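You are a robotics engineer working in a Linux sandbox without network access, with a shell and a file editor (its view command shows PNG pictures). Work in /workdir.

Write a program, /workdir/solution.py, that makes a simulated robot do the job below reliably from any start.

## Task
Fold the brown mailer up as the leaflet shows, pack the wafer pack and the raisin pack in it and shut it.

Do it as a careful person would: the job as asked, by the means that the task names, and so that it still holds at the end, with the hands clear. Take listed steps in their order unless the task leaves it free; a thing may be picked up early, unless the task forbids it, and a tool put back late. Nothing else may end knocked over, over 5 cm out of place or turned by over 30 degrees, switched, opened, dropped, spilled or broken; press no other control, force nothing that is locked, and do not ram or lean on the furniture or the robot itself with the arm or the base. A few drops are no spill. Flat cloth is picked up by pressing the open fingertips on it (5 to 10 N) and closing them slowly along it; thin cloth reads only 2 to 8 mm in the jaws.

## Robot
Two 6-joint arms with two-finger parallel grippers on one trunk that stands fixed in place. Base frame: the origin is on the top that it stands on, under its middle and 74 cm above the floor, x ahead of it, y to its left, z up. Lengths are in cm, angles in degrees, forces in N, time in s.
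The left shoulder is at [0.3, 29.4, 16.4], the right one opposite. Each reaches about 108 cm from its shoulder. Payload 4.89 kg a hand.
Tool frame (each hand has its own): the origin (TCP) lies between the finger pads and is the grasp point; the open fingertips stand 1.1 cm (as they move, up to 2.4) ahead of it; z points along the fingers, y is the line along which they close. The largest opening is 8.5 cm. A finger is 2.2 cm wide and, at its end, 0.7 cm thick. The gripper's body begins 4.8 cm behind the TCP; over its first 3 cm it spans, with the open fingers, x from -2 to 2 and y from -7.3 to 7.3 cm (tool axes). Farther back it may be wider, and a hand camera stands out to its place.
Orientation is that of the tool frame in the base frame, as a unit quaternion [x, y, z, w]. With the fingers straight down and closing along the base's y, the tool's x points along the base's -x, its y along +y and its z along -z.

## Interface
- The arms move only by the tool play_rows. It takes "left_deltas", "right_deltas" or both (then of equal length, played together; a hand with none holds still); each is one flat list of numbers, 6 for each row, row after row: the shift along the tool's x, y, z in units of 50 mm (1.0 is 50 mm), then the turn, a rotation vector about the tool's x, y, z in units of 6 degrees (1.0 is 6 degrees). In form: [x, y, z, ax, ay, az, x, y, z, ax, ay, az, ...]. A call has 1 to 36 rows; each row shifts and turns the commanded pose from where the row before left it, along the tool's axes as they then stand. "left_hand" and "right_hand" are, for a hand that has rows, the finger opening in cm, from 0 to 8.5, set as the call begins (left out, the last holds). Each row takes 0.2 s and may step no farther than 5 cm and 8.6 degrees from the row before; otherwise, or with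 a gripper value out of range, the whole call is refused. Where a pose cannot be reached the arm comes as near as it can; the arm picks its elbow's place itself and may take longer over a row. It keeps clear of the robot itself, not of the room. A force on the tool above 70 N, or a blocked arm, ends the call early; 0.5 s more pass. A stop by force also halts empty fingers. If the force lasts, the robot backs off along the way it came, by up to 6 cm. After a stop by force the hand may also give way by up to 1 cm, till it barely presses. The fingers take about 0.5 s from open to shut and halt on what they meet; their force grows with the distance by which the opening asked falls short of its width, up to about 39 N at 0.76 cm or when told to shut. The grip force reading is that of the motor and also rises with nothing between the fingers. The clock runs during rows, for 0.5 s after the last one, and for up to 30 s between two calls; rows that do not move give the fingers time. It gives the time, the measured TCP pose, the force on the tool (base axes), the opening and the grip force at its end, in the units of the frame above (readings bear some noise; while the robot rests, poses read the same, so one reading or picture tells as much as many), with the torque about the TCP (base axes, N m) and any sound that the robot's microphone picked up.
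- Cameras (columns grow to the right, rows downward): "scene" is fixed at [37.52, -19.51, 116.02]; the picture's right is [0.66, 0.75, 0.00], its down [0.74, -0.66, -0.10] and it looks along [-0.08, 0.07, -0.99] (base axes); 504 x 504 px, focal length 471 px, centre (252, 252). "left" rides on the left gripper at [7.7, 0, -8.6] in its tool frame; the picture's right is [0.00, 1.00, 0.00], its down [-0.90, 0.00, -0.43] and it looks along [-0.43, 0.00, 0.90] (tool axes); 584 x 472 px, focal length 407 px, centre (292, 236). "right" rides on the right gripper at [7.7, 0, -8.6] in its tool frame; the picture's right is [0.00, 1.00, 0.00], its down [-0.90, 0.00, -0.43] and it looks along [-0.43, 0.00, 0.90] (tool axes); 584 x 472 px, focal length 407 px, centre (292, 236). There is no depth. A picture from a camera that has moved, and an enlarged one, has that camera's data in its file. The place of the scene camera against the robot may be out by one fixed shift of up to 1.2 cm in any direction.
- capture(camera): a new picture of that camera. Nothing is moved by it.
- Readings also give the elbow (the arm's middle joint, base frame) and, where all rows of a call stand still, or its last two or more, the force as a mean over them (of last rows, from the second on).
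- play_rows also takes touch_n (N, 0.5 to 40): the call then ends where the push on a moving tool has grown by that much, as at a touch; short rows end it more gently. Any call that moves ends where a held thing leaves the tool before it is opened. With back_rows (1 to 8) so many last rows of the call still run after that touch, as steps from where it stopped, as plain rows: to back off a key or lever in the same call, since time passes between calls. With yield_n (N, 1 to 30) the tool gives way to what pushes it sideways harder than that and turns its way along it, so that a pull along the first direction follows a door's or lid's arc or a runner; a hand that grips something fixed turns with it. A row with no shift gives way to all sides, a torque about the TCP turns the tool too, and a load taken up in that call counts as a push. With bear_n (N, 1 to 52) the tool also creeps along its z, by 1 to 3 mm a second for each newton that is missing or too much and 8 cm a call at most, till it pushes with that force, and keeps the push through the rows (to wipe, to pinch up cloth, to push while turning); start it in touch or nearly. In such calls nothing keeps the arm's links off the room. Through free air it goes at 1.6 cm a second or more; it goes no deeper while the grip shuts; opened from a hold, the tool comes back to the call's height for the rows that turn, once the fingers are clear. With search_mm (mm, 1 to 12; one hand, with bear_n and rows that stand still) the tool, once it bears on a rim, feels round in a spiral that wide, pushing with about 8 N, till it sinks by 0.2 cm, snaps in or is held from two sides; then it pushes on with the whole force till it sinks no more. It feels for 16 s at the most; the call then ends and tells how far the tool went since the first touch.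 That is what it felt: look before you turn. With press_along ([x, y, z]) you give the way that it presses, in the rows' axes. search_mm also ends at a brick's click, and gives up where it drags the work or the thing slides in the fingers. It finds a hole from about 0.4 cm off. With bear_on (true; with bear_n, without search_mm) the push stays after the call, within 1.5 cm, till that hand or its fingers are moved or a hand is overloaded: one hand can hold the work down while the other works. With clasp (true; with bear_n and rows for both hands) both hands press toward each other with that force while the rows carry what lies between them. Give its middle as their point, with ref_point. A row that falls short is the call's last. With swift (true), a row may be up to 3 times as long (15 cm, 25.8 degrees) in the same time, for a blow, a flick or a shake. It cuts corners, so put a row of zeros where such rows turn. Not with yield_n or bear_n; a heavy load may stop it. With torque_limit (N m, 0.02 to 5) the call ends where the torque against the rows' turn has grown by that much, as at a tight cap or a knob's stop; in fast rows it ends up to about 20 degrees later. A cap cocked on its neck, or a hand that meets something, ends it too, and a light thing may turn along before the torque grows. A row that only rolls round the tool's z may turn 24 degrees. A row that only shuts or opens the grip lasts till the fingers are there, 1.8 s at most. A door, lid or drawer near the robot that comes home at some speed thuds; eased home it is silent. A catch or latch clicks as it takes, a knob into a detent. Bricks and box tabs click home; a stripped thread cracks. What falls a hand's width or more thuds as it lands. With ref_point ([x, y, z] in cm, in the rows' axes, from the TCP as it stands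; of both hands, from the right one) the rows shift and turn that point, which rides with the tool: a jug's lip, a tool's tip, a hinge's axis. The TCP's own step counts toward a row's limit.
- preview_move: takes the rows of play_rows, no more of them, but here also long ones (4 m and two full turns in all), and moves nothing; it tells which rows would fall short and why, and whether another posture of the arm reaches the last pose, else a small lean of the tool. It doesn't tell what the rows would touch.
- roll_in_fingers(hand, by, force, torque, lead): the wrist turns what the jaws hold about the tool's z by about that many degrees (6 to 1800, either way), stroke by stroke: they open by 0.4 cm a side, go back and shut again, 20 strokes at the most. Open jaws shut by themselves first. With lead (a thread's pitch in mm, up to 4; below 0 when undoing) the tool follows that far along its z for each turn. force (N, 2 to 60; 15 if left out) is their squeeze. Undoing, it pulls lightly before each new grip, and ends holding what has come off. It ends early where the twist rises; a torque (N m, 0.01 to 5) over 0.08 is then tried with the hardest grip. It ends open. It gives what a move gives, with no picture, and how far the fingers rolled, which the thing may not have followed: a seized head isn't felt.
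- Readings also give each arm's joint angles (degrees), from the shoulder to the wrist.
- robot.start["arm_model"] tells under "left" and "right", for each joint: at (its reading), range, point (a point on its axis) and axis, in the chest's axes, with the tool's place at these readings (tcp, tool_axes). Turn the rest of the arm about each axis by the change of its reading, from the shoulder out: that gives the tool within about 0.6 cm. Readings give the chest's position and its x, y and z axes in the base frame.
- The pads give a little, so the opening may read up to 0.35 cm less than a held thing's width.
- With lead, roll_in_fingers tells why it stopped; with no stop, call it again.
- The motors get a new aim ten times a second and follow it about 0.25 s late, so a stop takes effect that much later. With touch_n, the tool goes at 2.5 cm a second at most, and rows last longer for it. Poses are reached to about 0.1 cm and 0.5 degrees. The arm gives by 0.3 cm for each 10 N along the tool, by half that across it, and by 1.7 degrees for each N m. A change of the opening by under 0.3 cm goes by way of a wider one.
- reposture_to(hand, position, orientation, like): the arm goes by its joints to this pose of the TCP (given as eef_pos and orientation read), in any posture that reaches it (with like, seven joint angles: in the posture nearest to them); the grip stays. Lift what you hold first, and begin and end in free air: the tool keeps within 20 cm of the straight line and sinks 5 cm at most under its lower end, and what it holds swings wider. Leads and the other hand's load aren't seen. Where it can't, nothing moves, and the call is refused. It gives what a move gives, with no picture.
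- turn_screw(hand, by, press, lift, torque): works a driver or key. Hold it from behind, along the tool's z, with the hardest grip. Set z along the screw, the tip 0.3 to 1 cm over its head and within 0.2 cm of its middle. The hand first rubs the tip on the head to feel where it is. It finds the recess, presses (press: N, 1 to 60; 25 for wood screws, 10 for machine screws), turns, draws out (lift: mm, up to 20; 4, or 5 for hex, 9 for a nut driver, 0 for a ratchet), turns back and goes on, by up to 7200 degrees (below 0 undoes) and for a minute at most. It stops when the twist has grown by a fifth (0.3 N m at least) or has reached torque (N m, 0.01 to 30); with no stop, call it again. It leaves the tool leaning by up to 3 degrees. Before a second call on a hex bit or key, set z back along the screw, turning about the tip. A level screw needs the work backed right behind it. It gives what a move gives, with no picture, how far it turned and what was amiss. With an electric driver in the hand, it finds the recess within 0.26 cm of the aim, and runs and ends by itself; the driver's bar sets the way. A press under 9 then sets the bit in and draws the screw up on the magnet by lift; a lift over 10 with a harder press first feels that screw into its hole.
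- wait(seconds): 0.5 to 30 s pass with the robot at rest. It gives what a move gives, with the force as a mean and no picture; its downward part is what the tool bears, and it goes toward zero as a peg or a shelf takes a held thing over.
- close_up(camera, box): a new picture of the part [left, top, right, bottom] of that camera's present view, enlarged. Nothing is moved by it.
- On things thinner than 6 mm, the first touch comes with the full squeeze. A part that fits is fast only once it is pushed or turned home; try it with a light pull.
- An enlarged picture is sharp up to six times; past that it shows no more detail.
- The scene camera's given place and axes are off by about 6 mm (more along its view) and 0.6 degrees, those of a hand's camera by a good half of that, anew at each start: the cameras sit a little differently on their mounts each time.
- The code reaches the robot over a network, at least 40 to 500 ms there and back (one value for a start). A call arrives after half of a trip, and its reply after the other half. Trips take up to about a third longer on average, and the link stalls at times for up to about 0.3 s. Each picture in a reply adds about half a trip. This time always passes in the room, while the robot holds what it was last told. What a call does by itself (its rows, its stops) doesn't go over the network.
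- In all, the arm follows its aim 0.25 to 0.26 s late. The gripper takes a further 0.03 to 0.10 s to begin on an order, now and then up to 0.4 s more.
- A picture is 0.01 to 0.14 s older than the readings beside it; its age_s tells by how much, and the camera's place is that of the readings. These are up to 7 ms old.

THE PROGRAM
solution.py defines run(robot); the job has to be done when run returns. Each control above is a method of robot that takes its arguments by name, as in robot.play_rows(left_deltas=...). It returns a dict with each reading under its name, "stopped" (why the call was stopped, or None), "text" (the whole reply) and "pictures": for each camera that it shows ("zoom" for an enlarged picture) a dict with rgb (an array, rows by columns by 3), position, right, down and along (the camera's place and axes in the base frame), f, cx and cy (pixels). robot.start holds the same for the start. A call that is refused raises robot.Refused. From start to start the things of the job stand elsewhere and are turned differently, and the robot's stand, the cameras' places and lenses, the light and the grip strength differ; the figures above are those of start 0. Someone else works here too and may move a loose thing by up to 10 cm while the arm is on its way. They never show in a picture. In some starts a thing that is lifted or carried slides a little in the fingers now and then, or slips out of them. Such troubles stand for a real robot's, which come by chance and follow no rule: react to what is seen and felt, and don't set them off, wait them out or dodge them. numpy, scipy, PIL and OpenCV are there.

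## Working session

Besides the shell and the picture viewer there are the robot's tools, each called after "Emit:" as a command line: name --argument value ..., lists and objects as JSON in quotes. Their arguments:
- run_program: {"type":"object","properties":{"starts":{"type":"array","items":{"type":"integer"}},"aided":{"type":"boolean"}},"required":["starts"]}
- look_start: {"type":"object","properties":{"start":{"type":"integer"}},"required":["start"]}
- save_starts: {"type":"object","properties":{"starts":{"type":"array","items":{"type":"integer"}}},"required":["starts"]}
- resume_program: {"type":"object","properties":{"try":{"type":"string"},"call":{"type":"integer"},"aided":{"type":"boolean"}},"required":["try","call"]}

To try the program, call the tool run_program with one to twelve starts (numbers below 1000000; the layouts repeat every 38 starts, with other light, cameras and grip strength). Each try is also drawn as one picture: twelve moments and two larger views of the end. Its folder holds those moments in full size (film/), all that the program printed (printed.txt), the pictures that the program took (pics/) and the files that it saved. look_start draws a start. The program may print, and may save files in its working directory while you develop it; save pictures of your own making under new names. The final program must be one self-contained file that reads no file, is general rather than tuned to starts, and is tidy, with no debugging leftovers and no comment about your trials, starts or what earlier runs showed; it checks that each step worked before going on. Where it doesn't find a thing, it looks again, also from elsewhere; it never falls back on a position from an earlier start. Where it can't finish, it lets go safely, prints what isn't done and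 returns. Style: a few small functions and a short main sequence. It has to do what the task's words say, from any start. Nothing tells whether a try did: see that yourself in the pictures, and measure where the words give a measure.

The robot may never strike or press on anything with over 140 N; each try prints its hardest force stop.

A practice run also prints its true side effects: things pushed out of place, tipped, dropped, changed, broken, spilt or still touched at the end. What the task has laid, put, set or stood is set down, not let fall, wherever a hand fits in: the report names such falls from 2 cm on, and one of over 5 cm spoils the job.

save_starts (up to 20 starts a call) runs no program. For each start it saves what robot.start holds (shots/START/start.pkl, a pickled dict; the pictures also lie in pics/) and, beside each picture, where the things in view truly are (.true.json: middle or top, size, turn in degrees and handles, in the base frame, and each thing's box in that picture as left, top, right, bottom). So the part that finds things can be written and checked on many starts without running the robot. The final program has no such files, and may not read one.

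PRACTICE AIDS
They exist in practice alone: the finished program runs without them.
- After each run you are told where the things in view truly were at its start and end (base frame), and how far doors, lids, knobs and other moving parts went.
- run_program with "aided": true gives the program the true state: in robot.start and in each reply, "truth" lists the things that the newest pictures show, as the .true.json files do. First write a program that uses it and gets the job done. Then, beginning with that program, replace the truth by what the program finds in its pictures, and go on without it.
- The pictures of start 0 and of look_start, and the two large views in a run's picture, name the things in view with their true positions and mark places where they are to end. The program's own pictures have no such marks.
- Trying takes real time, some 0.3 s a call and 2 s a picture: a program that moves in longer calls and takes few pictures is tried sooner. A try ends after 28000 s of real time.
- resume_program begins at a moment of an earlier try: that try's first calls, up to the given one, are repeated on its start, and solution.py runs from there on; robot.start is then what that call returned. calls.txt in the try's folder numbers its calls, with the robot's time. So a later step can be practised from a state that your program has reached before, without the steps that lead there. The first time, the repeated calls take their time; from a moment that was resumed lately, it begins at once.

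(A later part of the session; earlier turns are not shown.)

```bash
cd /workdir && sed -n 1,420p dev/prog.py
```

```text
"""Folds a roll-end mailer, puts the wafer pack and the raisin pack in it and shuts it.

Lengths are in cm, angles in degrees, and poses are 4x4 matrices. The mailer's frame lies on the
table under the middle of its floor, with X along the floor's long side and Y toward the lid.
Each step is written for a hand that works at +X; the other hand gets a mirrored frame.
"""
import contextlib
import itertools
import re

import cv2
import numpy as np
from scipy.spatial.transform import Rotation


class Failure(Exception):
    """A step did not work."""


def check(ok, trouble):
    if not ok:
        raise Failure(trouble)


# ---------------------------------------------------------------- poses

inv = np.linalg.inv
FLIP_X, FLIP_Y = np.diag([-1.0, 1, 1, 1]), np.diag([1.0, -1, 1, 1])


def polar(angle):
    return np.array([np.cos(np.radians(angle)), np.sin(np.radians(angle))])


def move(x=0, y=0, z=0):
    return np.array([[1.0, 0, 0, x], [0, 1, 0, y], [0, 0, 1, z], [0, 0, 0, 1]])


def turn(i, j, angle):
    pose, (c, s) = np.eye(4), polar(angle)
    pose[i, i], pose[i, j], pose[j, i], pose[j, j] = c, -s, s, c
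    return pose


def rx(angle):
    return turn(1, 2, angle)


def ry(angle):
    return turn(2, 0, angle)


def rz(angle):
    return turn(0, 1, angle)


def flat(x, y, yaw):
    return move(x, y) @ rz(yaw)


def unflat(pose):
    return np.array([pose[0, 3], pose[1, 3], np.degrees(np.arctan2(pose[1, 0], pose[0, 0]))])


def wrap(angle, period=360):
    return (angle + period / 2) % period - period / 2


def proper(pose):
    """The gripper is symmetric about its xz plane, so a mirrored pose has a real twin."""
    return pose @ FLIP_Y if np.linalg.det(pose) < 0 else pose


def raised(pose, height):
    return move(z=max(0, height - pose[2, 3])) @ pose


def step(a, b):
    """Shift and rotation vector from a to b, in a's axes."""
    change = inv(a) @ b
    return change[:3, 3], Rotation.from_matrix(change[:3, :3]).as_rotvec(degrees=True)


def between(a, b, share):
    shift, spin = step(a, b)
    change = move(*shift * share)
    change[:3, :3] = Rotation.from_rotvec(spin * share, degrees=True).as_matrix()
    return a @ change


def line(start, goals, cm, deg):
    """The poses from start through the goals, in steps of at most that size."""
    path = [start]
    for goal in map(proper, goals):
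        last = path[-1]
        shift, spin = step(last, goal)
        count = max(1, int(np.ceil(max(np.linalg.norm(shift) / cm, np.linalg.norm(spin) / deg))))
        path += [between(last, goal, (k + 1) / count) for k in range(count)]
    return path[1:]


def slide(*places, count=6):
    """Frames on the table through places given as (x, y, yaw)."""
    places = np.c_[np.array(places)[:, :2], np.unwrap([place[2] for place in places], period=360)]
    return [flat(*p) for a, b in zip(places, places[1:]) for p in np.linspace(a, b, count + 1)[1:]]


def down(camera, toward=0, lean=0):
    """Fingers down, the camera at one azimuth and the wrist leaning toward another."""
    return rz(toward) @ ry(lean) @ rz(camera - toward) @ rx(180)


def tips(point, attitude, opening=0, finger=0):
    """The pose that puts one fingertip (finger = 1 or -1), or the middle between both, at a point."""
    ahead = 5.7 * np.sqrt(1 - (opening / 11.4 - 0.106) ** 2) - 3.29
    return move(*point) @ attitude @ move(0, -finger * opening / 2, -ahead)


# ---------------------------------------------------------------- the arms

BASE = np.array([6, 42, 16.4])
FLANGE = rz(180) @ rx(-90)
LIMITS = np.array([[-168, -93, 4, -64, -168, -173], [168, 110, 162, 271, 168, 173]])
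CAPSULES = [  # link, from, to, radius
    (0, (0, 0, -14), (0, 0, 2), 6), (1, (0, 10, 0), (0, -2, 0), 6), (1, (0, 0, 0), (0, 0, 40), 5),
    (2, (0, -14, 0), (0, -2, 0), 5.5), (2, (0, 0, 1), (0, 0, 39), 3.8), (3, (0, 2, 0), (0, -12, 0), 4),
    (3, (-1, -12.7, 0), (11, -12.7, 0), 4), (5, (0, 0, -26.2), (0, 0, -14.2), 4),
    (5, (0, 0, -14), (0, 0, -8), 3.75), (5, (0, -4.3, -6.3), (0, 4.3, -6.3), 2.2),
    (5, (8, 0, -9.6), (8, 0, -9.7), 2), (5, (0, 0, -5), (0, 0, 0), 2), (5, (-3.7, 0, -9.6), (-3.6, 0, -9.6), 1)]
BALLS = np.array([(link, radius, *p, 1) for link, a, b, radius in CAPSULES
                  for p in np.linspace(a, b, int(np.linalg.norm(np.subtract(a, b)) / 2) + 2)])
LINK = BALLS[:, 0].astype(int)
ASIDE = np.array([move(*place) @ down(90) for place in ((34, 36, 36), (38, 30, 58), (34, 48, 58), (25, 53, 58), (30, 18, 58), (18, 12, 62))])
LOW, HIGH = 14, 29  # the tool travels over the flat blank, or over the raised lid
POST = np.array([(0, 0, z, 5 if z <= 10 else 2) for z in range(0, 100, 2)], float)


def links(q):
    """The frames of the left arm's links; the right arm is its mirror image."""
    joints = [move(*BASE) @ rz(-q[0]), move(y=-13.8) @ ry(q[1]), move(0, 13.1, 42.5) @ ry(q[2]),
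              move(z=39.2) @ ry(-q[3]), move(10, -12.7) @ rx(q[4]), move(y=-24.2) @ ry(q[5]) @ FLANGE]
    return np.array(list(itertools.accumulate(joints, np.matmul)))


def solve(pose):
    """The left arm's joint angles for a pose, elbow up, or None."""
    wrist = pose[:3, 3] - 24.2 * pose[:3, 2] - BASE
    radius = np.sqrt(max(wrist[0] ** 2 + wrist[1] ** 2 - 13.4 ** 2, 0))
    pan = wrap(np.degrees(np.arctan2(-13.4, radius) - np.arctan2(wrist[1], wrist[0])))
    tool = rz(pan) @ pose
    bend = np.degrees(np.arccos(np.clip(-tool[1, 2], -1, 1)))
    pitch = np.degrees(np.arctan2(-tool[0, 2], -tool[2, 2]))
    roll = rx(-bend) @ ry(-pitch) @ tool @ FLANGE.T
    u, v = np.array([radius, wrist[2]]) - 10 * polar(-pitch)
    cosine = (u * u + v * v - 42.5 ** 2 - 39.2 ** 2) / (2 * 42.5 * 39.2)
    if radius == 0 or abs(cosine) > 1:
        return None
    elbow = np.degrees(np.arccos(cosine))
    shoulder = np.degrees(np.arctan2(u, v) - np.arctan2(39.2 * polar(elbow)[1], 42.5 + 39.2 * cosine))
    return np.array([pan, shoulder, elbow, (shoulder + elbow - pitch + 76) % 360 - 76, bend,
                     np.degrees(np.arctan2(roll[0, 2], roll[0, 0]))])


def gap(a, b):
    """The least distance between two sets of balls."""
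    return (np.linalg.norm(a[:, None, :3] - b[None, :, :3], axis=2) - a[:, None, 3] - b[None, :, 3]).min(initial=99)


class Cell:
    """The robot, its last readings and what its arms have to keep clear of."""

    def __init__(self, robot):
        self.robot, self.reading = robot, robot.start
        self.hands = Hand(self, "left", np.eye(4)), Hand(self, "right", FLIP_Y)
        self.hands[0].other, self.hands[1].other = self.hands[::-1]
        self.leaflet_feet = [34.5, -6.5]
        self.walls = np.array([[-28, -62], [60.5, 62]])
        self.box = np.empty((0, 4))
        self.height = LOW

    def wait(self, seconds):
        self.reading = self.robot.wait(seconds=seconds)

    def look(self, camera):
        """A new picture, sorted into colours, with the arms blanked out."""
        picture = dict(self.robot.capture(camera=camera)["pictures"][camera])
        arms = [hand.balls(hand.joints)[(LINK < 5) | (hand.name != camera)] for hand in self.hands]
        return sort_colours(picture, np.vstack(arms))


class Hand:
    def __init__(self, cell, name, side):
        self.cell, self.name, self.side, self.other = cell, name, side, None
        self.aim, self.clicks, self.load = self.pose, 0, 0

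    @property
    def pose(self):
        pose = move(*self.cell.reading[self.name + "_eef_pos"])
        pose[:3, :3] = Rotation.from_quat(self.cell.reading[self.name + "_orientation"]).as_matrix()
        return pose

    @property
    def force(self):
        return np.array(self.cell.reading[self.name + "_contact_force"])

    @property
    def opening(self):
        return self.cell.reading[self.name + "_opening"]

    @property
    def joints(self):
        return self.solve(self.pose)

    def facing(self, mailer):
        """The mailer's frame with +X toward this hand."""
        return mailer if mailer[1, 0] * self.side[1, 1] > 0 else mailer @ FLIP_X

    def mirror(self, place):
        """A place of the mailer that suits the left hand, as it suits this one."""
        return place if self.name == "left" else (place[0], -place[1], 180 - place[2])

    def solve(self, pose):
        return solve(proper(self.side @ pose))

    def balls(self, q):
        centres = np.einsum("nij,nj->ni", self.side @ links(q)[LINK], BALLS[:, 2:])
        return np.c_[centres[:, :3], BALLS[:, 1]]

    def clearances(self, pose, other):
        """The spare room to the joint limits, the arm itself, the post, the other arm, leaflet, walls, table and box."""
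        q = self.solve(pose)
        if q is None:
            return np.full(9, -99.0)
        arm = self.balls(q)
        x, y, z, radius = arm[LINK > 1].T
        flat_place = np.c_[x, y]
        slopes = [(0.5 * z - np.sign(foot) * (x - foot)) / 1.12 for foot in self.cell.leaflet_feet]
        leaflet = np.max([np.min(slopes, axis=0), z - 27, abs(y) - np.where(x > 20, 44, 34)], axis=0)
        return np.array([min((q - LIMITS[0]).min(), (LIMITS[1] - q).min()), gap(arm[LINK >= 3], arm[LINK <= 1]) - 4.2,
                         gap(arm, POST) - 2, gap(arm, other) - 4.5, (leaflet - radius).min() + 0.5,
                         (np.minimum(flat_place - self.cell.walls[0], self.cell.walls[1] - flat_place).min(axis=1) - radius).min(),
                         (arm[LINK == 3] @ (0, 0, 1, -1)).min() - 3,
                         gap(arm[LINK < 5], self.cell.box) - 1, gap(arm[LINK == 5], self.cell.box) - 2])

    def room(self, path, other=None, hopeless=-9):
        """The least clearance along a path, with the other hand at a given pose or where it is. The tool may be in the box."""
        q, least = self.other.joints if other is None else self.other.solve(other), 2
        if q is None:
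            return -99
        arm = self.other.balls(q)
        for pose in path[::-1]:
            least = min(least, self.clearances(pose, arm)[:-1].min())
            if least <= hopeless:
                return least
        return least if np.all(np.abs(np.diff([self.solve(pose)[5] for pose in path])) < 170) else -99

    def route(self, start, goal, height):
        """A clear path by the joints that keeps the tool at or above a height. Detours grow from both ends till they meet."""
        def poses(a, b, spacing):
            return (raised(proper(self.side @ links(q)[-1]), height)
                    for q in np.linspace(a, b, int(np.abs(a - b).max() / spacing) + 2))

        def clear(a, b):
            return all((self.clearances(pose, other) >= need).all() for pose in poses(b, a, 4))
        other, random = self.other.balls(self.other.joints), np.random.default_rng(0)
        check(self.room([goal]) > -3 and self.solve(start) is not None, f"a pose is out of the {self.name} arm's reach")
        need = np.min([np.full(9, 0.5), self.clearances(start, other), self.clearances(goal, other)], axis=0) - 0.3
        trees = [[self.solve(start)]], [[self.solve(goal)]]
        for attempt in range(1500):
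            own, others = trees[attempt % 2], trees[1 - attempt % 2]
            branch = own[random.integers(len(own)) * (attempt > 60)]
            branch = branch + [branch[-1] + random.normal(size=6) * (15, 15, 15, 15, 6, 6) * (attempt > 0)]
            if clear(*branch[-2:]):
                own.append(branch)
                rest = min(others, key=lambda other: np.abs(other[-1] - branch[-1]).max() + 15 * len(other))
                if clear(branch[-1], rest[-1]):
                    postures = (branch + rest[::-1])[::-1 if attempt % 2 else 1]
                    return thinned([pose for a, b in zip(postures, postures[1:]) for pose in poses(a, b, 2)])
        raise Failure(f"no clear way for the {self.name} arm")

    def play(self, path, opening=None, **options):
        """Plays one row for each pose and returns the last reply. Goes on after a jolt that stops the other, holding hand."""
        if opening is not None:
            options[self.name + "_hand"] = float(opening)
        self.load, jolts = 0, 0
        while path:
            path = line(self.aim, path, 4.9, 8.5)
            poses = [self.aim] + path[:36]
            rows = np.ravel([np.r_[shift / 5, spin / 6] for shift, spin in map(step, poses, poses[1:])])
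            reply = self.cell.reading = self.cell.robot.play_rows(**{self.name + "_deltas": rows.tolist()}, **options)
            text, stop, self.aim, path = reply["text"], reply["stopped"], poses[-1], path[36:]
            self.clicks += text.count("click")
            if stop and "as much as was asked" in stop:
                way = self.aim[:3, 3] - poses[0][:3, 3]
                self.aim = between(poses[0], self.aim, (self.pose - poses[0])[:3, 3] @ way / (way @ way))
                break
            if stop or "bear_n" in options or "out of reach" in text:
                self.aim = self.pose
            check("out of reach" not in text, f"the {self.name} arm fell short of a pose")
            if stop and "left the tool" not in stop:
                jolts, self.other.aim = jolts + 1, self.other.pose
                check(f"{self.other.name} hand" in stop and self.other.load and jolts < 3, stop)
                self.other.press(self.other.load)
            if stop:
                path = poses[int(re.search(r"row (\d+)", stop)[1]):] + path
        return reply

    def go(self, *goals, cm=4, deg=7, still=0, **options):
        return self.play(line(self.aim, goals, cm, deg) + [goals[-1]] * still, **options)

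    def grip(self, opening):
        return self.play([self.aim] * 3, opening)

    def back_off(self, opening, distance=7):
        """Opens the jaws and draws them back along the fingers."""
        self.grip(opening)
        self.go(self.pose @ move(z=-distance))

    def travel(self, goal, opening=None, height=None):
        """Up, across by the joints and down to the goal."""
        height = height or self.cell.height
        start, end = raised(self.aim, height), raised(proper(goal), height)
        self.play([start] + self.route(start, end, height) + [end], opening)
        self.aim = self.pose
        self.go(goal)

    def rest(self):
        self.travel(self.side @ move(30, 25, 28) @ down(90))

    def make_way(self, other_path=()):
        """Goes high and aside, to where the other hand has most room for that path."""
        poses = [(self.side @ pose,) for pose in ASIDE]
        pose, = best(poses, lambda pose: min(self.room([pose]), self.other.room(other_path, pose)), "the arms are in each other's way")
        if np.abs(self.aim - proper(pose)).max() > 0.5:
            self.travel(pose)

    def press(self, newtons):
        """Presses down and keeps the push while the other hand works."""
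        self.go(move(z=-0.7) @ self.aim, cm=0.12)
        self.play([self.aim] * 5, bear_n=newtons, bear_on=True, press_along=(-self.aim[2, :3]).tolist())
        check(self.force[2] > newtons / 2, "nothing lay under the holding hand")
        self.load = newtons

    def holding(self, mailer):
        """A function that gives the mailer's frame as this hand gives way with it."""
        start = self.pose
        return lambda: move(*(self.pose - start)[:2, 3]) @ mailer


def thinned(path):
    """Drops the poses that a row of full length can step over."""
    kept = path[:1]
    for pose, following in zip(path[1:], path[2:]):
        shift, spin = step(kept[-1], following)
        if np.linalg.norm(shift) > 4.9 or np.linalg.norm(spin) > 8.5:
            kept.append(pose)
    return kept[1:] + path[-1:]


def best(options, room, trouble, enough=2):
    """The first option with enough room, or else the one with the most."""
    scored = []
    for option in options:
        scored.append((room(*option), option))
        if scored[-1][0] >= enough:
            break
    score, option = max(scored, key=lambda pair: pair[0])
    check(score > -0.5 or not trouble, trouble)
    return option


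# ---------------------------------------------------------------- seeing

HALF_BLANK = [(9, -11.87), (11.7, -11.5), (14.05, -10.05), (14.05, -5.85), (15.63, -5.78), (16.3, -5.35), (22.5, -5.1),
              (22.5, 5.1), (16.3, 5.35), (15.63, 5.78), (14.1, 5.85), (14.1, 10.05), (11.7, 11.5), (8.22, 12),
              (9.5, 12.55), (10.9, 13.4), (12.3, 14.8), (13.65, 16.7), (13.65, 20.2), (8.45, 22.2), (7.95, 22.89),
              (7.95, 27), (6.4, 28.55)]
BLANK = np.array([(x, y, 0.25) for x, y in HALF_BLANK + [(-x, y) for x, y in HALF_BLANK[::-1]]])
PACKS = {"wafer": (11.5, 4.0), "raisin": (6.2, 4.2)}


def placed(pose, points):
    return points @ pose[:3, :3].T + pose[:3, 3]


def project(picture, points):
    rays = points - picture["position"]
    scale = picture["f"] / np.maximum(rays @ picture["along"], 1)
    return np.stack([picture["cx"] - 0.5 + scale * (rays @ picture["right"]),
                     picture["cy"] - 0.5 + scale * (rays @ picture["down"])], axis=-1)


def unproject(picture, rows, columns, z):
    rays = (picture["along"] * picture["f"] + np.outer(columns + 0.5 - picture["cx"], picture["right"])
            + np.outer(rows + 0.5 - picture["cy"], picture["down"]))
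    return (picture["position"] + rays * (z - picture["position"][2]) / rays[:, 2:])[:, :2]


def sort_colours(picture, arms):
    """Adds a mask for each pack, and a map with 1 on card, -1 on the bare table and 0 where neither shows."""
    logs = np.log(cv2.GaussianBlur(picture["rgb"].astype(np.float32), (0, 0), 0.7) + 8)
    palest = logs.min(axis=2) >= np.percentile(logs.min(axis=2), 80)
    r, g, b = np.moveaxis(logs - np.median(logs[palest], axis=0), 2, 0)
    free = np.ones(r.shape, np.uint8)
    for *centre, radius in arms:
        depth = (centre - picture["position"]) @ picture["along"]
        if depth > radius:
            at = project(picture, np.array(centre)).astype(int).tolist()
            cv2.circle(free, at, int(picture["f"] * (radius + 1) / depth), 0, -1)
    card = (r - b > 0.19) & (r - g > 0.2 * (r - b)) & (r - g < 0.65 * (r - b)) & (g > -1.6)
    table = (abs(r - b) <= 0.19) & (abs(r - g) < 0.15) & (g > -0.9)
    wafer = (r - g > 0.45) & (r - b > 0.4) & (r - g > 0.72 * (r - b)) & (r > -1.8)
    raisin = (r - g > 0.2) & (b - g > 0.3) & (b > -1.8)
    free[cv2.morphologyEx((wafer | raisin).astype(np.uint8), cv2.MORPH_CLOSE, np.ones((15, 15))) > 0] = 0
    return dict(picture, card=(card.astype(np.float32) - table) * free, wafer=wafer, raisin=raisin)


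def match(picture, shape, x, y, yaw, free):
    """The share of card less the share of bare table under a shape's outline, and their sum in pixels."""
    mask = np.zeros(picture["card"].shape, np.uint8)
```

```bash
cd /workdir && sed -n 420,830p dev/prog.py
```

```text
    mask = np.zeros(picture["card"].shape, np.uint8)
    for panel in shape(free):
        corners = project(picture, placed(flat(x, y, yaw), panel))
        cv2.fillPoly(mask, [np.round(corners * 16).astype(np.int32)], 1, shift=4)
    under = picture["card"][mask > 0]
    return under.sum() / max(np.abs(under).sum(), 1), under.sum()


def climb(score, start, steps):
    """Pattern search for the highest score."""
    point, top = np.array(start, float), score(*start)
    for size in (1, 0.4, 0.15, 0.06):
        for _ in range(12):
            tried = [point + size * np.multiply(signs, steps) for signs in itertools.product((0, 1, -1), repeat=len(steps))
                     if 0 < np.count_nonzero(signs) < 3]
            value, near = max(((score(*p), p) for p in tried), key=lambda pair: pair[0])
            if value <= top:
                break
            point, top = near, value
    return point


def search_blank(pictures):
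    """The blank's rough place, as (x, y, yaw), anywhere on the table."""
    grid = np.stack(np.meshgrid(np.arange(-50.0, 80), np.arange(-80.0, 80), [0.25]), axis=-1)[:, :, 0]
    ground = np.clip(sum(cv2.remap(p["card"], project(p, grid).astype(np.float32), None, cv2.INTER_NEAREST)
                         for p in pictures), -1, 1)
    found = []
    for yaw in range(-180, 180, 4):
        shape = cv2.fillPoly(np.zeros((61, 61), np.float32), [np.round(placed(rz(yaw), BLANK)[:, :2] + 30).astype(np.int32)], 1)
        _, score, _, (x, y) = cv2.minMaxLoc(cv2.matchTemplate(ground, shape, cv2.TM_CCORR))
        found.append((score, (x - 20, y - 50, yaw)))
    return max(found)[1]


def view(hand, x, y, cameras, height=33):
    """A picture of that spot of the table from the hand's camera, or None where the arm can't get there."""
    poses = [(move(x, y) @ down(camera, toward, lean) @ move(7, 0, -height),)
             for toward, lean in ((0, 0), (0, 15), (-90, 20), (90, 20), (0, 30), (-45, 35), (45, 35)) for camera in cameras]
    try:
        hand.travel(*best(poses, lambda pose: hand.room([pose]), "no view"), 8.5)
    except Failure:
        return None
    return hand.cell.look(hand.name)


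def blank_shape(front=0, flap=0):
    """The blank with front wall and tuck flap at these angles. Its free parameter is its height, for the camera's errors."""
    y = BLANK[:, 1]
    panels = [BLANK[(y >= -5.85) & (y <= 22.89)], placed(move(y=-5.65) @ rx(-front) @ move(y=5.65), BLANK[y <= -5.85]),
              placed(move(y=22.89) @ rx(flap) @ move(y=-22.89), BLANK[y >= 22.89])]
    return lambda z: [panel + (0, 0, z) for panel in panels]


def box_shape(slope):
    """The folded box. Its free parameter is by how much its lid stands higher than that, in units of 8 degrees."""
    foot = np.array([(9.45, -5.8, 0), (9.45, 5.8, 0), (-9.45, 5.8, 0), (-9.45, -5.8, 0)])
    rim = foot * (1, 1.11, 1) + (0, 0, 6.4)
    body = [rim] + [np.array([foot[i - 1], foot[i], rim[i], rim[i - 1]]) for i in range(4)]
    plate = np.array([(8.3, 0, 0), (8.3, 1, 0), (-8.3, 1, 0), (-8.3, 0, 0)])
    wing = np.array([(8.3, y - 11.93, x - 8.3) for x, y in HALF_BLANK[13:20]])
    top = [plate * (1, 10.96, 1), wing, wing * (-1, 1, 1), placed(move(y=10.96) @ rx(65), plate * (0.9, 5.66, 1))]
    return lambda more: body + [placed(lid(np.eye(4), max(slope + 8 * more, 0)), panel)
                                for panel in top[:1 if slope + 8 * more < 20 else 4]]


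def fit(picture, shape, place):
    """The x, y, yaw and free parameter near a place at which the shape covers most card."""
    return climb(lambda *p: match(picture, shape, *p)[1], (*place, 0)[:4], (1, 1, 2, 1))


def measure(hand, place, shapes, least_share):
    """The best fitting shape's index and fit from two opposite views, in which the camera's own errors cancel, or None."""
    hand.other.make_way()
    pictures = []
    for camera in np.array([90, -90]) * hand.side[1, 1]:
        pictures.append(view(hand, *(flat(*place) @ move(y=5))[:2, 3], [camera]))
        if not pictures[-1]:
            return None
    fits = np.array([[fit(picture, shape, place) for picture in pictures] for shape in shapes])
    scores = np.array([[match(picture, shape, *p) for picture, p in zip(pictures, pair)] for shape, pair in zip(shapes, fits)])
    index = scores[:, :, 1].sum(axis=1).argmax()
    if scores[index, :, 0].min() > least_share and np.ptp(fits[index, :, :3], axis=0).max() < 2.5:
        return index, fits[index].mean(axis=0)
    return None


def find_blank(cell, shape, place=None):
    """The blank's frame, looked for first where it is expected."""
    for attempt in range(5):
        if place is None:
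            for hand in cell.hands:
                hand.rest()
            pictures = [cell.look(camera) for camera in ("scene", "left", "right")]
            pictures.append(attempt and view(cell.hands[attempt % 2], 18, 0, (90, -90), 45))
            place = search_blank([picture for picture in pictures if picture])
        found, place = measure(cell.hands[(attempt + int(place[1] > 0)) % 2], place, [shape], 0.92), None
        if found:
            return flat(*found[1][:3])
    raise Failure("the blank was not found")


def find_box(hand, mailer, slopes):
    """The box's frame, which stays as given unless it is seen to be off, and its lid's slope, which is near one of these."""
    place = unflat(mailer)
    for attempt in range(3):
        found = measure(hand.other if attempt == 1 else hand, place, [box_shape(slope) for slope in slopes], 0.8)
        if found:
            index, (*place, more) = found
            moved = (abs(place - unflat(mailer)) > (0.6, 0.6, 3)).any()
            return flat(*place) if moved else mailer, slopes[index] + 8 * more
        hand.make_way()
        place = fit(hand.cell.look("scene"), box_shape(slopes[0]), place)[:3]
    raise Failure("the box was not found")


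def spot_pack(picture, name, z=0.9):
    """The pack's frame in a picture and whether all of it shows, or None."""
    rows, columns = np.nonzero(cv2.morphologyEx(picture[name].astype(np.uint8), cv2.MORPH_OPEN, np.ones((2, 2)), anchor=(0, 0)))
    points = unproject(picture, rows - 0.5, columns - 0.5, z)
    points = points[(abs(points - (20, 0)) < (45, 80)).all(axis=1)]
    if len(points) < 12:
        return None
    points = points[np.linalg.norm(points - np.median(points, axis=0), axis=1) < PACKS[name][0] * 0.8]
    if len(points) < 12:
        return None
    centre, size, yaw = cv2.minAreaRect(points.astype(np.float32))
    excess = np.sort(size)[::-1] - PACKS[name]
    return flat(*centre, yaw + 90 * (size[0] < size[1])), bool((excess > -0.5).all() and (excess < 1.8).all())


def find_pack(cell, name):
    """The pack's frame; the hands' cameras look wherever the scene camera's picture is not enough."""
    seen = spot_pack(cell.look("scene"), name)
    spots = [(x, y * sign) for x, y in ((14, 28), (22, 46), (24, 0), (0, 24)) for sign in (1, -1)]
    for attempt in range(12):
        if seen and seen[1]:
            return seen[0]
        x, y = seen[0][:2, 3] if seen else spots[attempt % len(spots)]
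        hand = cell.hands[(attempt // 2 + (y < 0)) % 2 if seen else int(y < 0)]
        hand.other.make_way()
        picture = view(hand, x, y, np.roll([-90, 180, 90], attempt if seen else 0) * hand.side[1, 1])
        seen = spot_pack(picture, name) if picture else seen
    raise Failure(f"the {name} pack was not found")


# ---------------------------------------------------------------- moving the packs

def grasps(name, boxed):
    """Tool poses in the pack's frame, each with the width between the jaws. Those for the box are square and lean less."""
    length, width = PACKS[name]
    sides = [(0, width), (180, width)] * (name == "wafer" or not boxed) + [(90, length), (-90, length)] * (name == "raisin")
    leans = (0, 15, 30, -15, 42, 55) if not boxed else (0, 15, 30, -12) if name == "wafer" else (0, 8, -8)
    skews = [(0, 0)] if boxed else itertools.product((0, 20, -20, 38, -38), (0, 3.5, -3.5) if name == "wafer" else (0,))
    for (twist, along), lean, (camera, span) in itertools.product(skews, leans, sides):
        yield tips((along, 0, 0.45 + 1.1 * abs(polar(lean)[1])), down(camera + twist, camera + twist + 180, lean), span), span


def plan_carry(cell, name, pack, goals, boxed):
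    """A hand, its grasp, the jaws' span and the pack's frames on the way to one of the goals, or None.

    A goal is the pack's final yaw and the places that it passes.
    """
    x, y, yaw = unflat(pack)
    ways = [[move(z=3) @ frame for frame in slide((x, y, yaw), *[(*place, yaw + spin) for place in places], count=5)]
            for final, *places in goals for spin in sorted((final - yaw) % 180 - np.array([0, 180]), key=abs)]
    for need, (grasp, span), hand in itertools.product((0.7, -0.5), grasps(name, boxed), cell.hands[::1 if y > 0 else -1]):
        start = [raised(pack @ grasp @ move(z=-11), LOW), pack @ grasp]
        asides = [pose for pose in hand.other.side @ ASIDE if hand.room(start, pose, need) > need]
        for way, aside in itertools.product(ways, asides):
            if hand.room(start + [frame @ grasp for frame in way] + [move(z=-3) @ way[-1] @ grasp], aside, need) > need:
                return hand, grasp, span, way
    return None


def pick(name, pack, hand, grasp, span, way):
    """Looks at the pack from close by and takes it. Returns whether it is held, and its frame where that is known."""
    hand.other.make_way([pack @ grasp @ move(z=-11), pack @ grasp] + [frame @ grasp for frame in way])
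    hand.travel(pack @ grasp @ move(z=-11), 8.5)
    seen = spot_pack(hand.cell.look(hand.name), name)
    if not seen or not seen[1]:
        hand.make_way()
        return False, None
    x, y, spin = unflat(seen[0]) - unflat(pack)
    pack = flat(*unflat(pack) + (x, y, wrap(spin, 180)))
    if np.hypot(x, y) > 3.5 or abs(wrap(spin, 180)) > 12 or hand.room([pack @ grasp]) < -0.8:
        return False, pack
    hand.go(pack @ grasp @ move(z=-3))
    if not hand.go(pack @ grasp, cm=0.5, touch_n=5)["stopped"]:
        hand.grip(span - 0.7)
        if hand.opening > span - 0.5:
            return True, None
    hand.back_off(8.5, 11)
    return False, pack


def carry(hand, span, poses, goal):
    """Lifts the pack, moves it through the poses and sets it down at the goal, unless it is lost on the way."""
    hand.go(move(z=3) @ hand.aim, *poses, cm=3, deg=6)
    if hand.opening > span - 0.5:
        hand.go(move(z=1) @ goal, cm=2)
        hand.go(move(z=-0.4) @ goal, cm=0.25, touch_n=3)
    return hand.opening > span - 0.5


def lay(hand, grasp, span, way):
    """Sets the held pack on the table at the end of its way."""
    kept = carry(hand, span, [frame @ grasp for frame in way], move(z=-3) @ way[-1] @ grasp)
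    hand.back_off(8.5)
    hand.make_way()
    return kept


def move_pack(cell, name, goals, deliver=lay):
    """Takes the pack to one of goals(side); where no one grasp will do, it is first laid in the open. Returns the hand."""
    pack = None
    for _ in range(9):
        pack = find_pack(cell, name) if pack is None else pack
        side = np.sign(pack[1, 3])
        cell.walls[:, 1] = min(cell.walls[0, 1], pack[1, 3] - 8), max(cell.walls[1, 1], pack[1, 3] + 8)
        direct = plan_carry(cell, name, pack, goals(side), deliver is not lay)
        plan = direct or plan_carry(cell, name, pack, [(unflat(pack)[2] + spin, (27, 27 * side)) for spin in (0, 45, -45, 90)], False)
        check(plan, f"there is no way to take the {name} pack")
        held, pack = pick(name, pack, *plan)
        if held and (deliver if direct else lay)(*plan) and direct:
            return plan[0]
    raise Failure(f"the {name} pack could not be moved")


def park(cell, name):
    """Sets the pack down beside the working area, if it can be, turned so that it is easily taken again."""
    easy = 90 * (name == "raisin")
    move_pack(cell, name, lambda side: [(easy + spin, *[(27, 30 * side)] * via, (28, 45.5 * side))
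                                        for spin in (0, 30, -30, 60, -60, 90) for via in (0, 1)])


def in_the_way(name, pack, frames):
    """Whether the blank, at any of these frames, comes near the pack."""
    length, width = PACKS[name]
    rim = placed(pack, np.array([(x * length, y * width, 0) for x in np.linspace(-0.5, 0.5, 5) for y in (-0.5, 0.5)]))
    outline = BLANK[:, :2].astype(np.float32)
    return any(cv2.pointPolygonTest(outline, point, True) > -3
               for frame in frames for point in placed(inv(frame), rim)[:, :2].tolist())


# ---------------------------------------------------------------- lifting flaps

HINGE = np.array([0, 0.2])


class Flap:
    """A flat panel beyond a crease. The crease's frame has its x along the panel; camera is 1 or -1."""

    def __init__(self, crease, length, camera):
        self.crease, self.length, self.camera = crease, length, camera

    def at(self, point, lean=6, opening=5, tip=1):
        """Jaws across the crease, with the outer fingertip (1), the inner one (-1) or their middle (0) at (x, z)."""
        return self.crease @ tips((point[0], 0, point[1]), down(90 * self.camera, 0, lean), opening, tip * self.camera)

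    def under(self, angle, hinge=HINGE):
        """The outer pad under the panel's edge, with the panel at that angle."""
        return self.at(hinge + 0.15 * polar(angle - 90) + self.length * polar(angle) - 2.2 * polar(max(angle, 85)), 5)

    def pinch(self, angle=90):
        return self.at(HINGE + (self.length - 2.6) * polar(angle), 90 - angle, 0.3, 0)


def land(hand, flap, height):
    """Sets the outer fingertip on the table just beyond the flap's edge and returns its (x, z)."""
    x = flap.length + 0.5
    hand.travel(flap.at((x, 1.2)), 5, height)
    for _ in range(6):
        hand.go(flap.at((x, 0.7)))
        if not hand.go(flap.at((x, -0.3)), cm=0.12, touch_n=3)["stopped"]:
            return x, 0.02
        z = (hand.pose - flap.at((x, 0)))[2, 3]
        if z < 0.18:
            return x, z
        hand.go(flap.at((x, 0.7)))
        x += 0.4
    raise Failure("no edge was felt")


def bear_on_edge(hand, flap, x, least, z, opening):
    """Slides the fingertip in along the table until it bears on the edge. Returns its x, and the edge's if it was met."""
    hand.go(flap.at((x, z - 0.12), opening=opening), cm=0.3)
    x, z, stiffness = x - 0.85, z - 0.12, 21
    for _ in range(8):
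        hand.go(flap.at((x, z), opening=opening), cm=0.25, still=2)
        push, _, load = hand.force @ flap.crease[:3, :3]
        if push > 14.5:
            return x, x + push / stiffness
        if x <= least:
            break
        x, z = max(least, x - min(0.5, (17 - push) / stiffness)), z - 0.03 * max(0, 3 - load)
    return x, None


def take(hand, flap):
    """Raises the flap on the pad under it and pinches it upright. Returns whether it is held."""
    hand.go(*[flap.under(angle) for angle in (37, 50, 62, 74, 85, 62)], flap.pinch(), cm=1.3)
    hand.grip(0)
    return hand.opening > 0.1


def scoop(hand, flap, height=LOW):
    """Lifts the flap by a pad pressed against its edge, gets the pad under it and takes it. Moves the crease to where it is felt.

    A flap that slips off stays partly raised, so further passes take it with wider jaws.
    """
    beyond, table = land(hand, flap, height)
    least, felt = beyond - 3, False
    for opening in 5, 7, 7, 7, 7:
        def arc(angle, radius):
            return flap.at((0, table + 0.12) + radius * polar(angle) + 0.12 * polar(angle - 90), opening=opening)
        if opening > 5:
            hand.go(*[flap.at(point, opening=7) for point in ((3.5, 7), (beyond, 6), (beyond, 0.5))], cm=1.5, opening=7)
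        x, edge = bear_on_edge(hand, flap, beyond, least, table, opening)
        if edge and not felt:
            flap.crease = flap.crease @ move(edge - flap.length)
            x, beyond, felt = x + flap.length - edge, flap.length + 0.6, True
        least = x - 0.3 if felt else least
        hand.play([arc(a, x + np.interp(a, (0, 10, 30, 68), (0, -0.12, -0.12, 0.22))) for a in (*range(2, 20, 3), *range(20, 69, 6))])
        hand.go(*[arc(a, flap.length + out) for a, out in ((66, 0.8), (45, 1.3), (20, 1.1))], cm=1.5)
        hand.go(flap.under(25), cm=1.5, opening=5)
        if take(hand, flap):
            return
    raise Failure("a flap could not be lifted")


def hold_pose(x, y, camera, lean):
    """Both open fingertips on the flat card."""
    return tips((x, y, 0.3 + 1.1 * polar(lean)[1]), down(camera, camera, lean), 8.5)


def hold(hand, mailer, pose, opening=8.5):
    hand.travel(move(z=0.5) @ mailer @ pose, opening)
    hand.press(40)
    return hand.holding(mailer)


# ---------------------------------------------------------------- bringing the blank to its place

# The mailer's places, as they suit the left hand: for the walls and the first side, the second side, the wings and the packing.
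# The first set is for a table with the leaflet behind the post, the second for one with the leaflet ahead of it.
STATIONS = [[(27, 16, 84), (27, -16, 89), (27, -7, 50), (25, -4, 115)],
            [(21.3, 17.5, 88), (21.5, -16, 89), (19, -7, 45), (21.5, -4, 115)]]
HALF_TURN = [(8, 1, -50), (9.5, -6, 0), (13, 1, 45), (19, 15, 88)]


def plan_drag(hand, mailer, places):
    """How this hand can pinch the blank and drag it through the places while the other one holds it at first.

    Gives the holding pose, the flap, and the poses of the drag.
    """
    other, facing = hand.other, hand.facing(mailer)
    if mailer[0, 1] > 0:
        holds = [hold_pose(x, y, camera, lean) for y in (15, 10, 4) for x in (0, -5) for camera in (-90, 180) for lean in (20, 35)]
        flaps = [Flap(facing @ flat(x, 22.89, 90), 5.66, camera) for x in (0, -3, 3) for camera in (1, -1)]
    else:
        holds = [hold_pose(x, y, 180, lean) for y in (2, -0.4, 5.5) for x in (-1, -4, -7) for lean in (20, 32)]
        flaps = [Flap(facing @ flat(x, -5.65, -90), 6.22, 1) for x in (3, 6)]
    frames = [mailer] + slide(unflat(mailer), *places)

    def spare(path):
        return hand.room(path + [raised(path[-1], LOW)], other.side @ ASIDE[0])
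    paths = {flap: best([([frame @ inv(mailer) @ flap.pinch(angle) for frame in frames],) for angle in (54, 72, 90)],
                        spare, None, 0.8)[0] for flap in flaps}
    dragging = {flap: spare(path) for flap, path in paths.items()}

    def room(pose, flap):
        leaving = [between(raised(proper(pose), LOW), proper(other.side @ ASIDE[0]), share) for share in (0.2, 0.4, 0.6)]
        return min(dragging[flap], other.room([pose], hand.side @ ASIDE[0]), other.room(leaving, paths[flap][0]) + 2,
                   hand.room([flap.at((flap.length + 0.5, 0)), flap.pinch(), paths[flap][0]], pose))
    in_line = sorted(itertools.product(facing @ holds, flaps), key=lambda pair: abs((inv(pair[1].crease) @ pair[0])[1, 3]) // 5)
    pose, flap = best(in_line, room, None, 0.8)
    return (hand, pose, flap, paths[flap]) if room(pose, flap) > -0.5 else None


def nudge(cell, mailer):
    """Draws the blank toward the middle of the table with two fingertips."""
    x, y, _ = unflat(mailer @ move(y=14 if mailer[0, 1] > 0 else -2))
    way = np.array([(18 if mailer[0, 1] > 0 else 26) - x, np.clip(y, -12, 12) - y])
    poses = [mailer @ hold_pose(*spot, camera, lean) for spot in ((0, 14), (0, 0), (14, 0), (-14, 0))
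             for lean in (0, 20) for camera in (0, 180, -90, 90)]
    hand, pose = best(itertools.product(cell.hands, poses), lambda hand, pose: hand.room(
        [pose, move(*1.5 * way) @ pose], hand.other.side @ ASIDE[0]), "the blank is out of reach")
    hand.other.make_way([pose, move(*1.5 * way) @ pose])
    hand.travel(move(z=0.5) @ pose, 8.5)
    hand.press(15)
    hand.go(move(*1.5 * way) @ hand.aim, cm=1)


def drag_blank(cell, shape, mailer, ways, packs):
    """Clears the packs away, pinches the blank by one end and drags it along that hand's way. Returns its last place."""
    for attempt in range(5):
        mailer = find_blank(cell, shape, unflat(mailer)) if attempt else mailer
        before = fit(cell.look("scene"), shape, unflat(mailer))
        hands = cell.hands[::1 if mailer[1, 3] > (0 if mailer[0, 1] > 0 else -99) else -1]
        plan = next(filter(None, (plan_drag(hand, mailer, ways[hand]) for hand in hands)), None)
        swept = [mailer, flat(25, -6, 90), flat(25, 6, 90), *slide(unflat(mailer), *ways[plan[0] if plan else hands[0]])]
        for name in [name for name in packs if in_the_way(name, packs[name], swept)]:
            park(cell, name)
            del packs[name]
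        if not plan:
            nudge(cell, mailer)
            continue
        hand, pose, flap, path = plan
        hand.make_way([pose])
        hold(hand.other, mailer, inv(mailer) @ pose)
```

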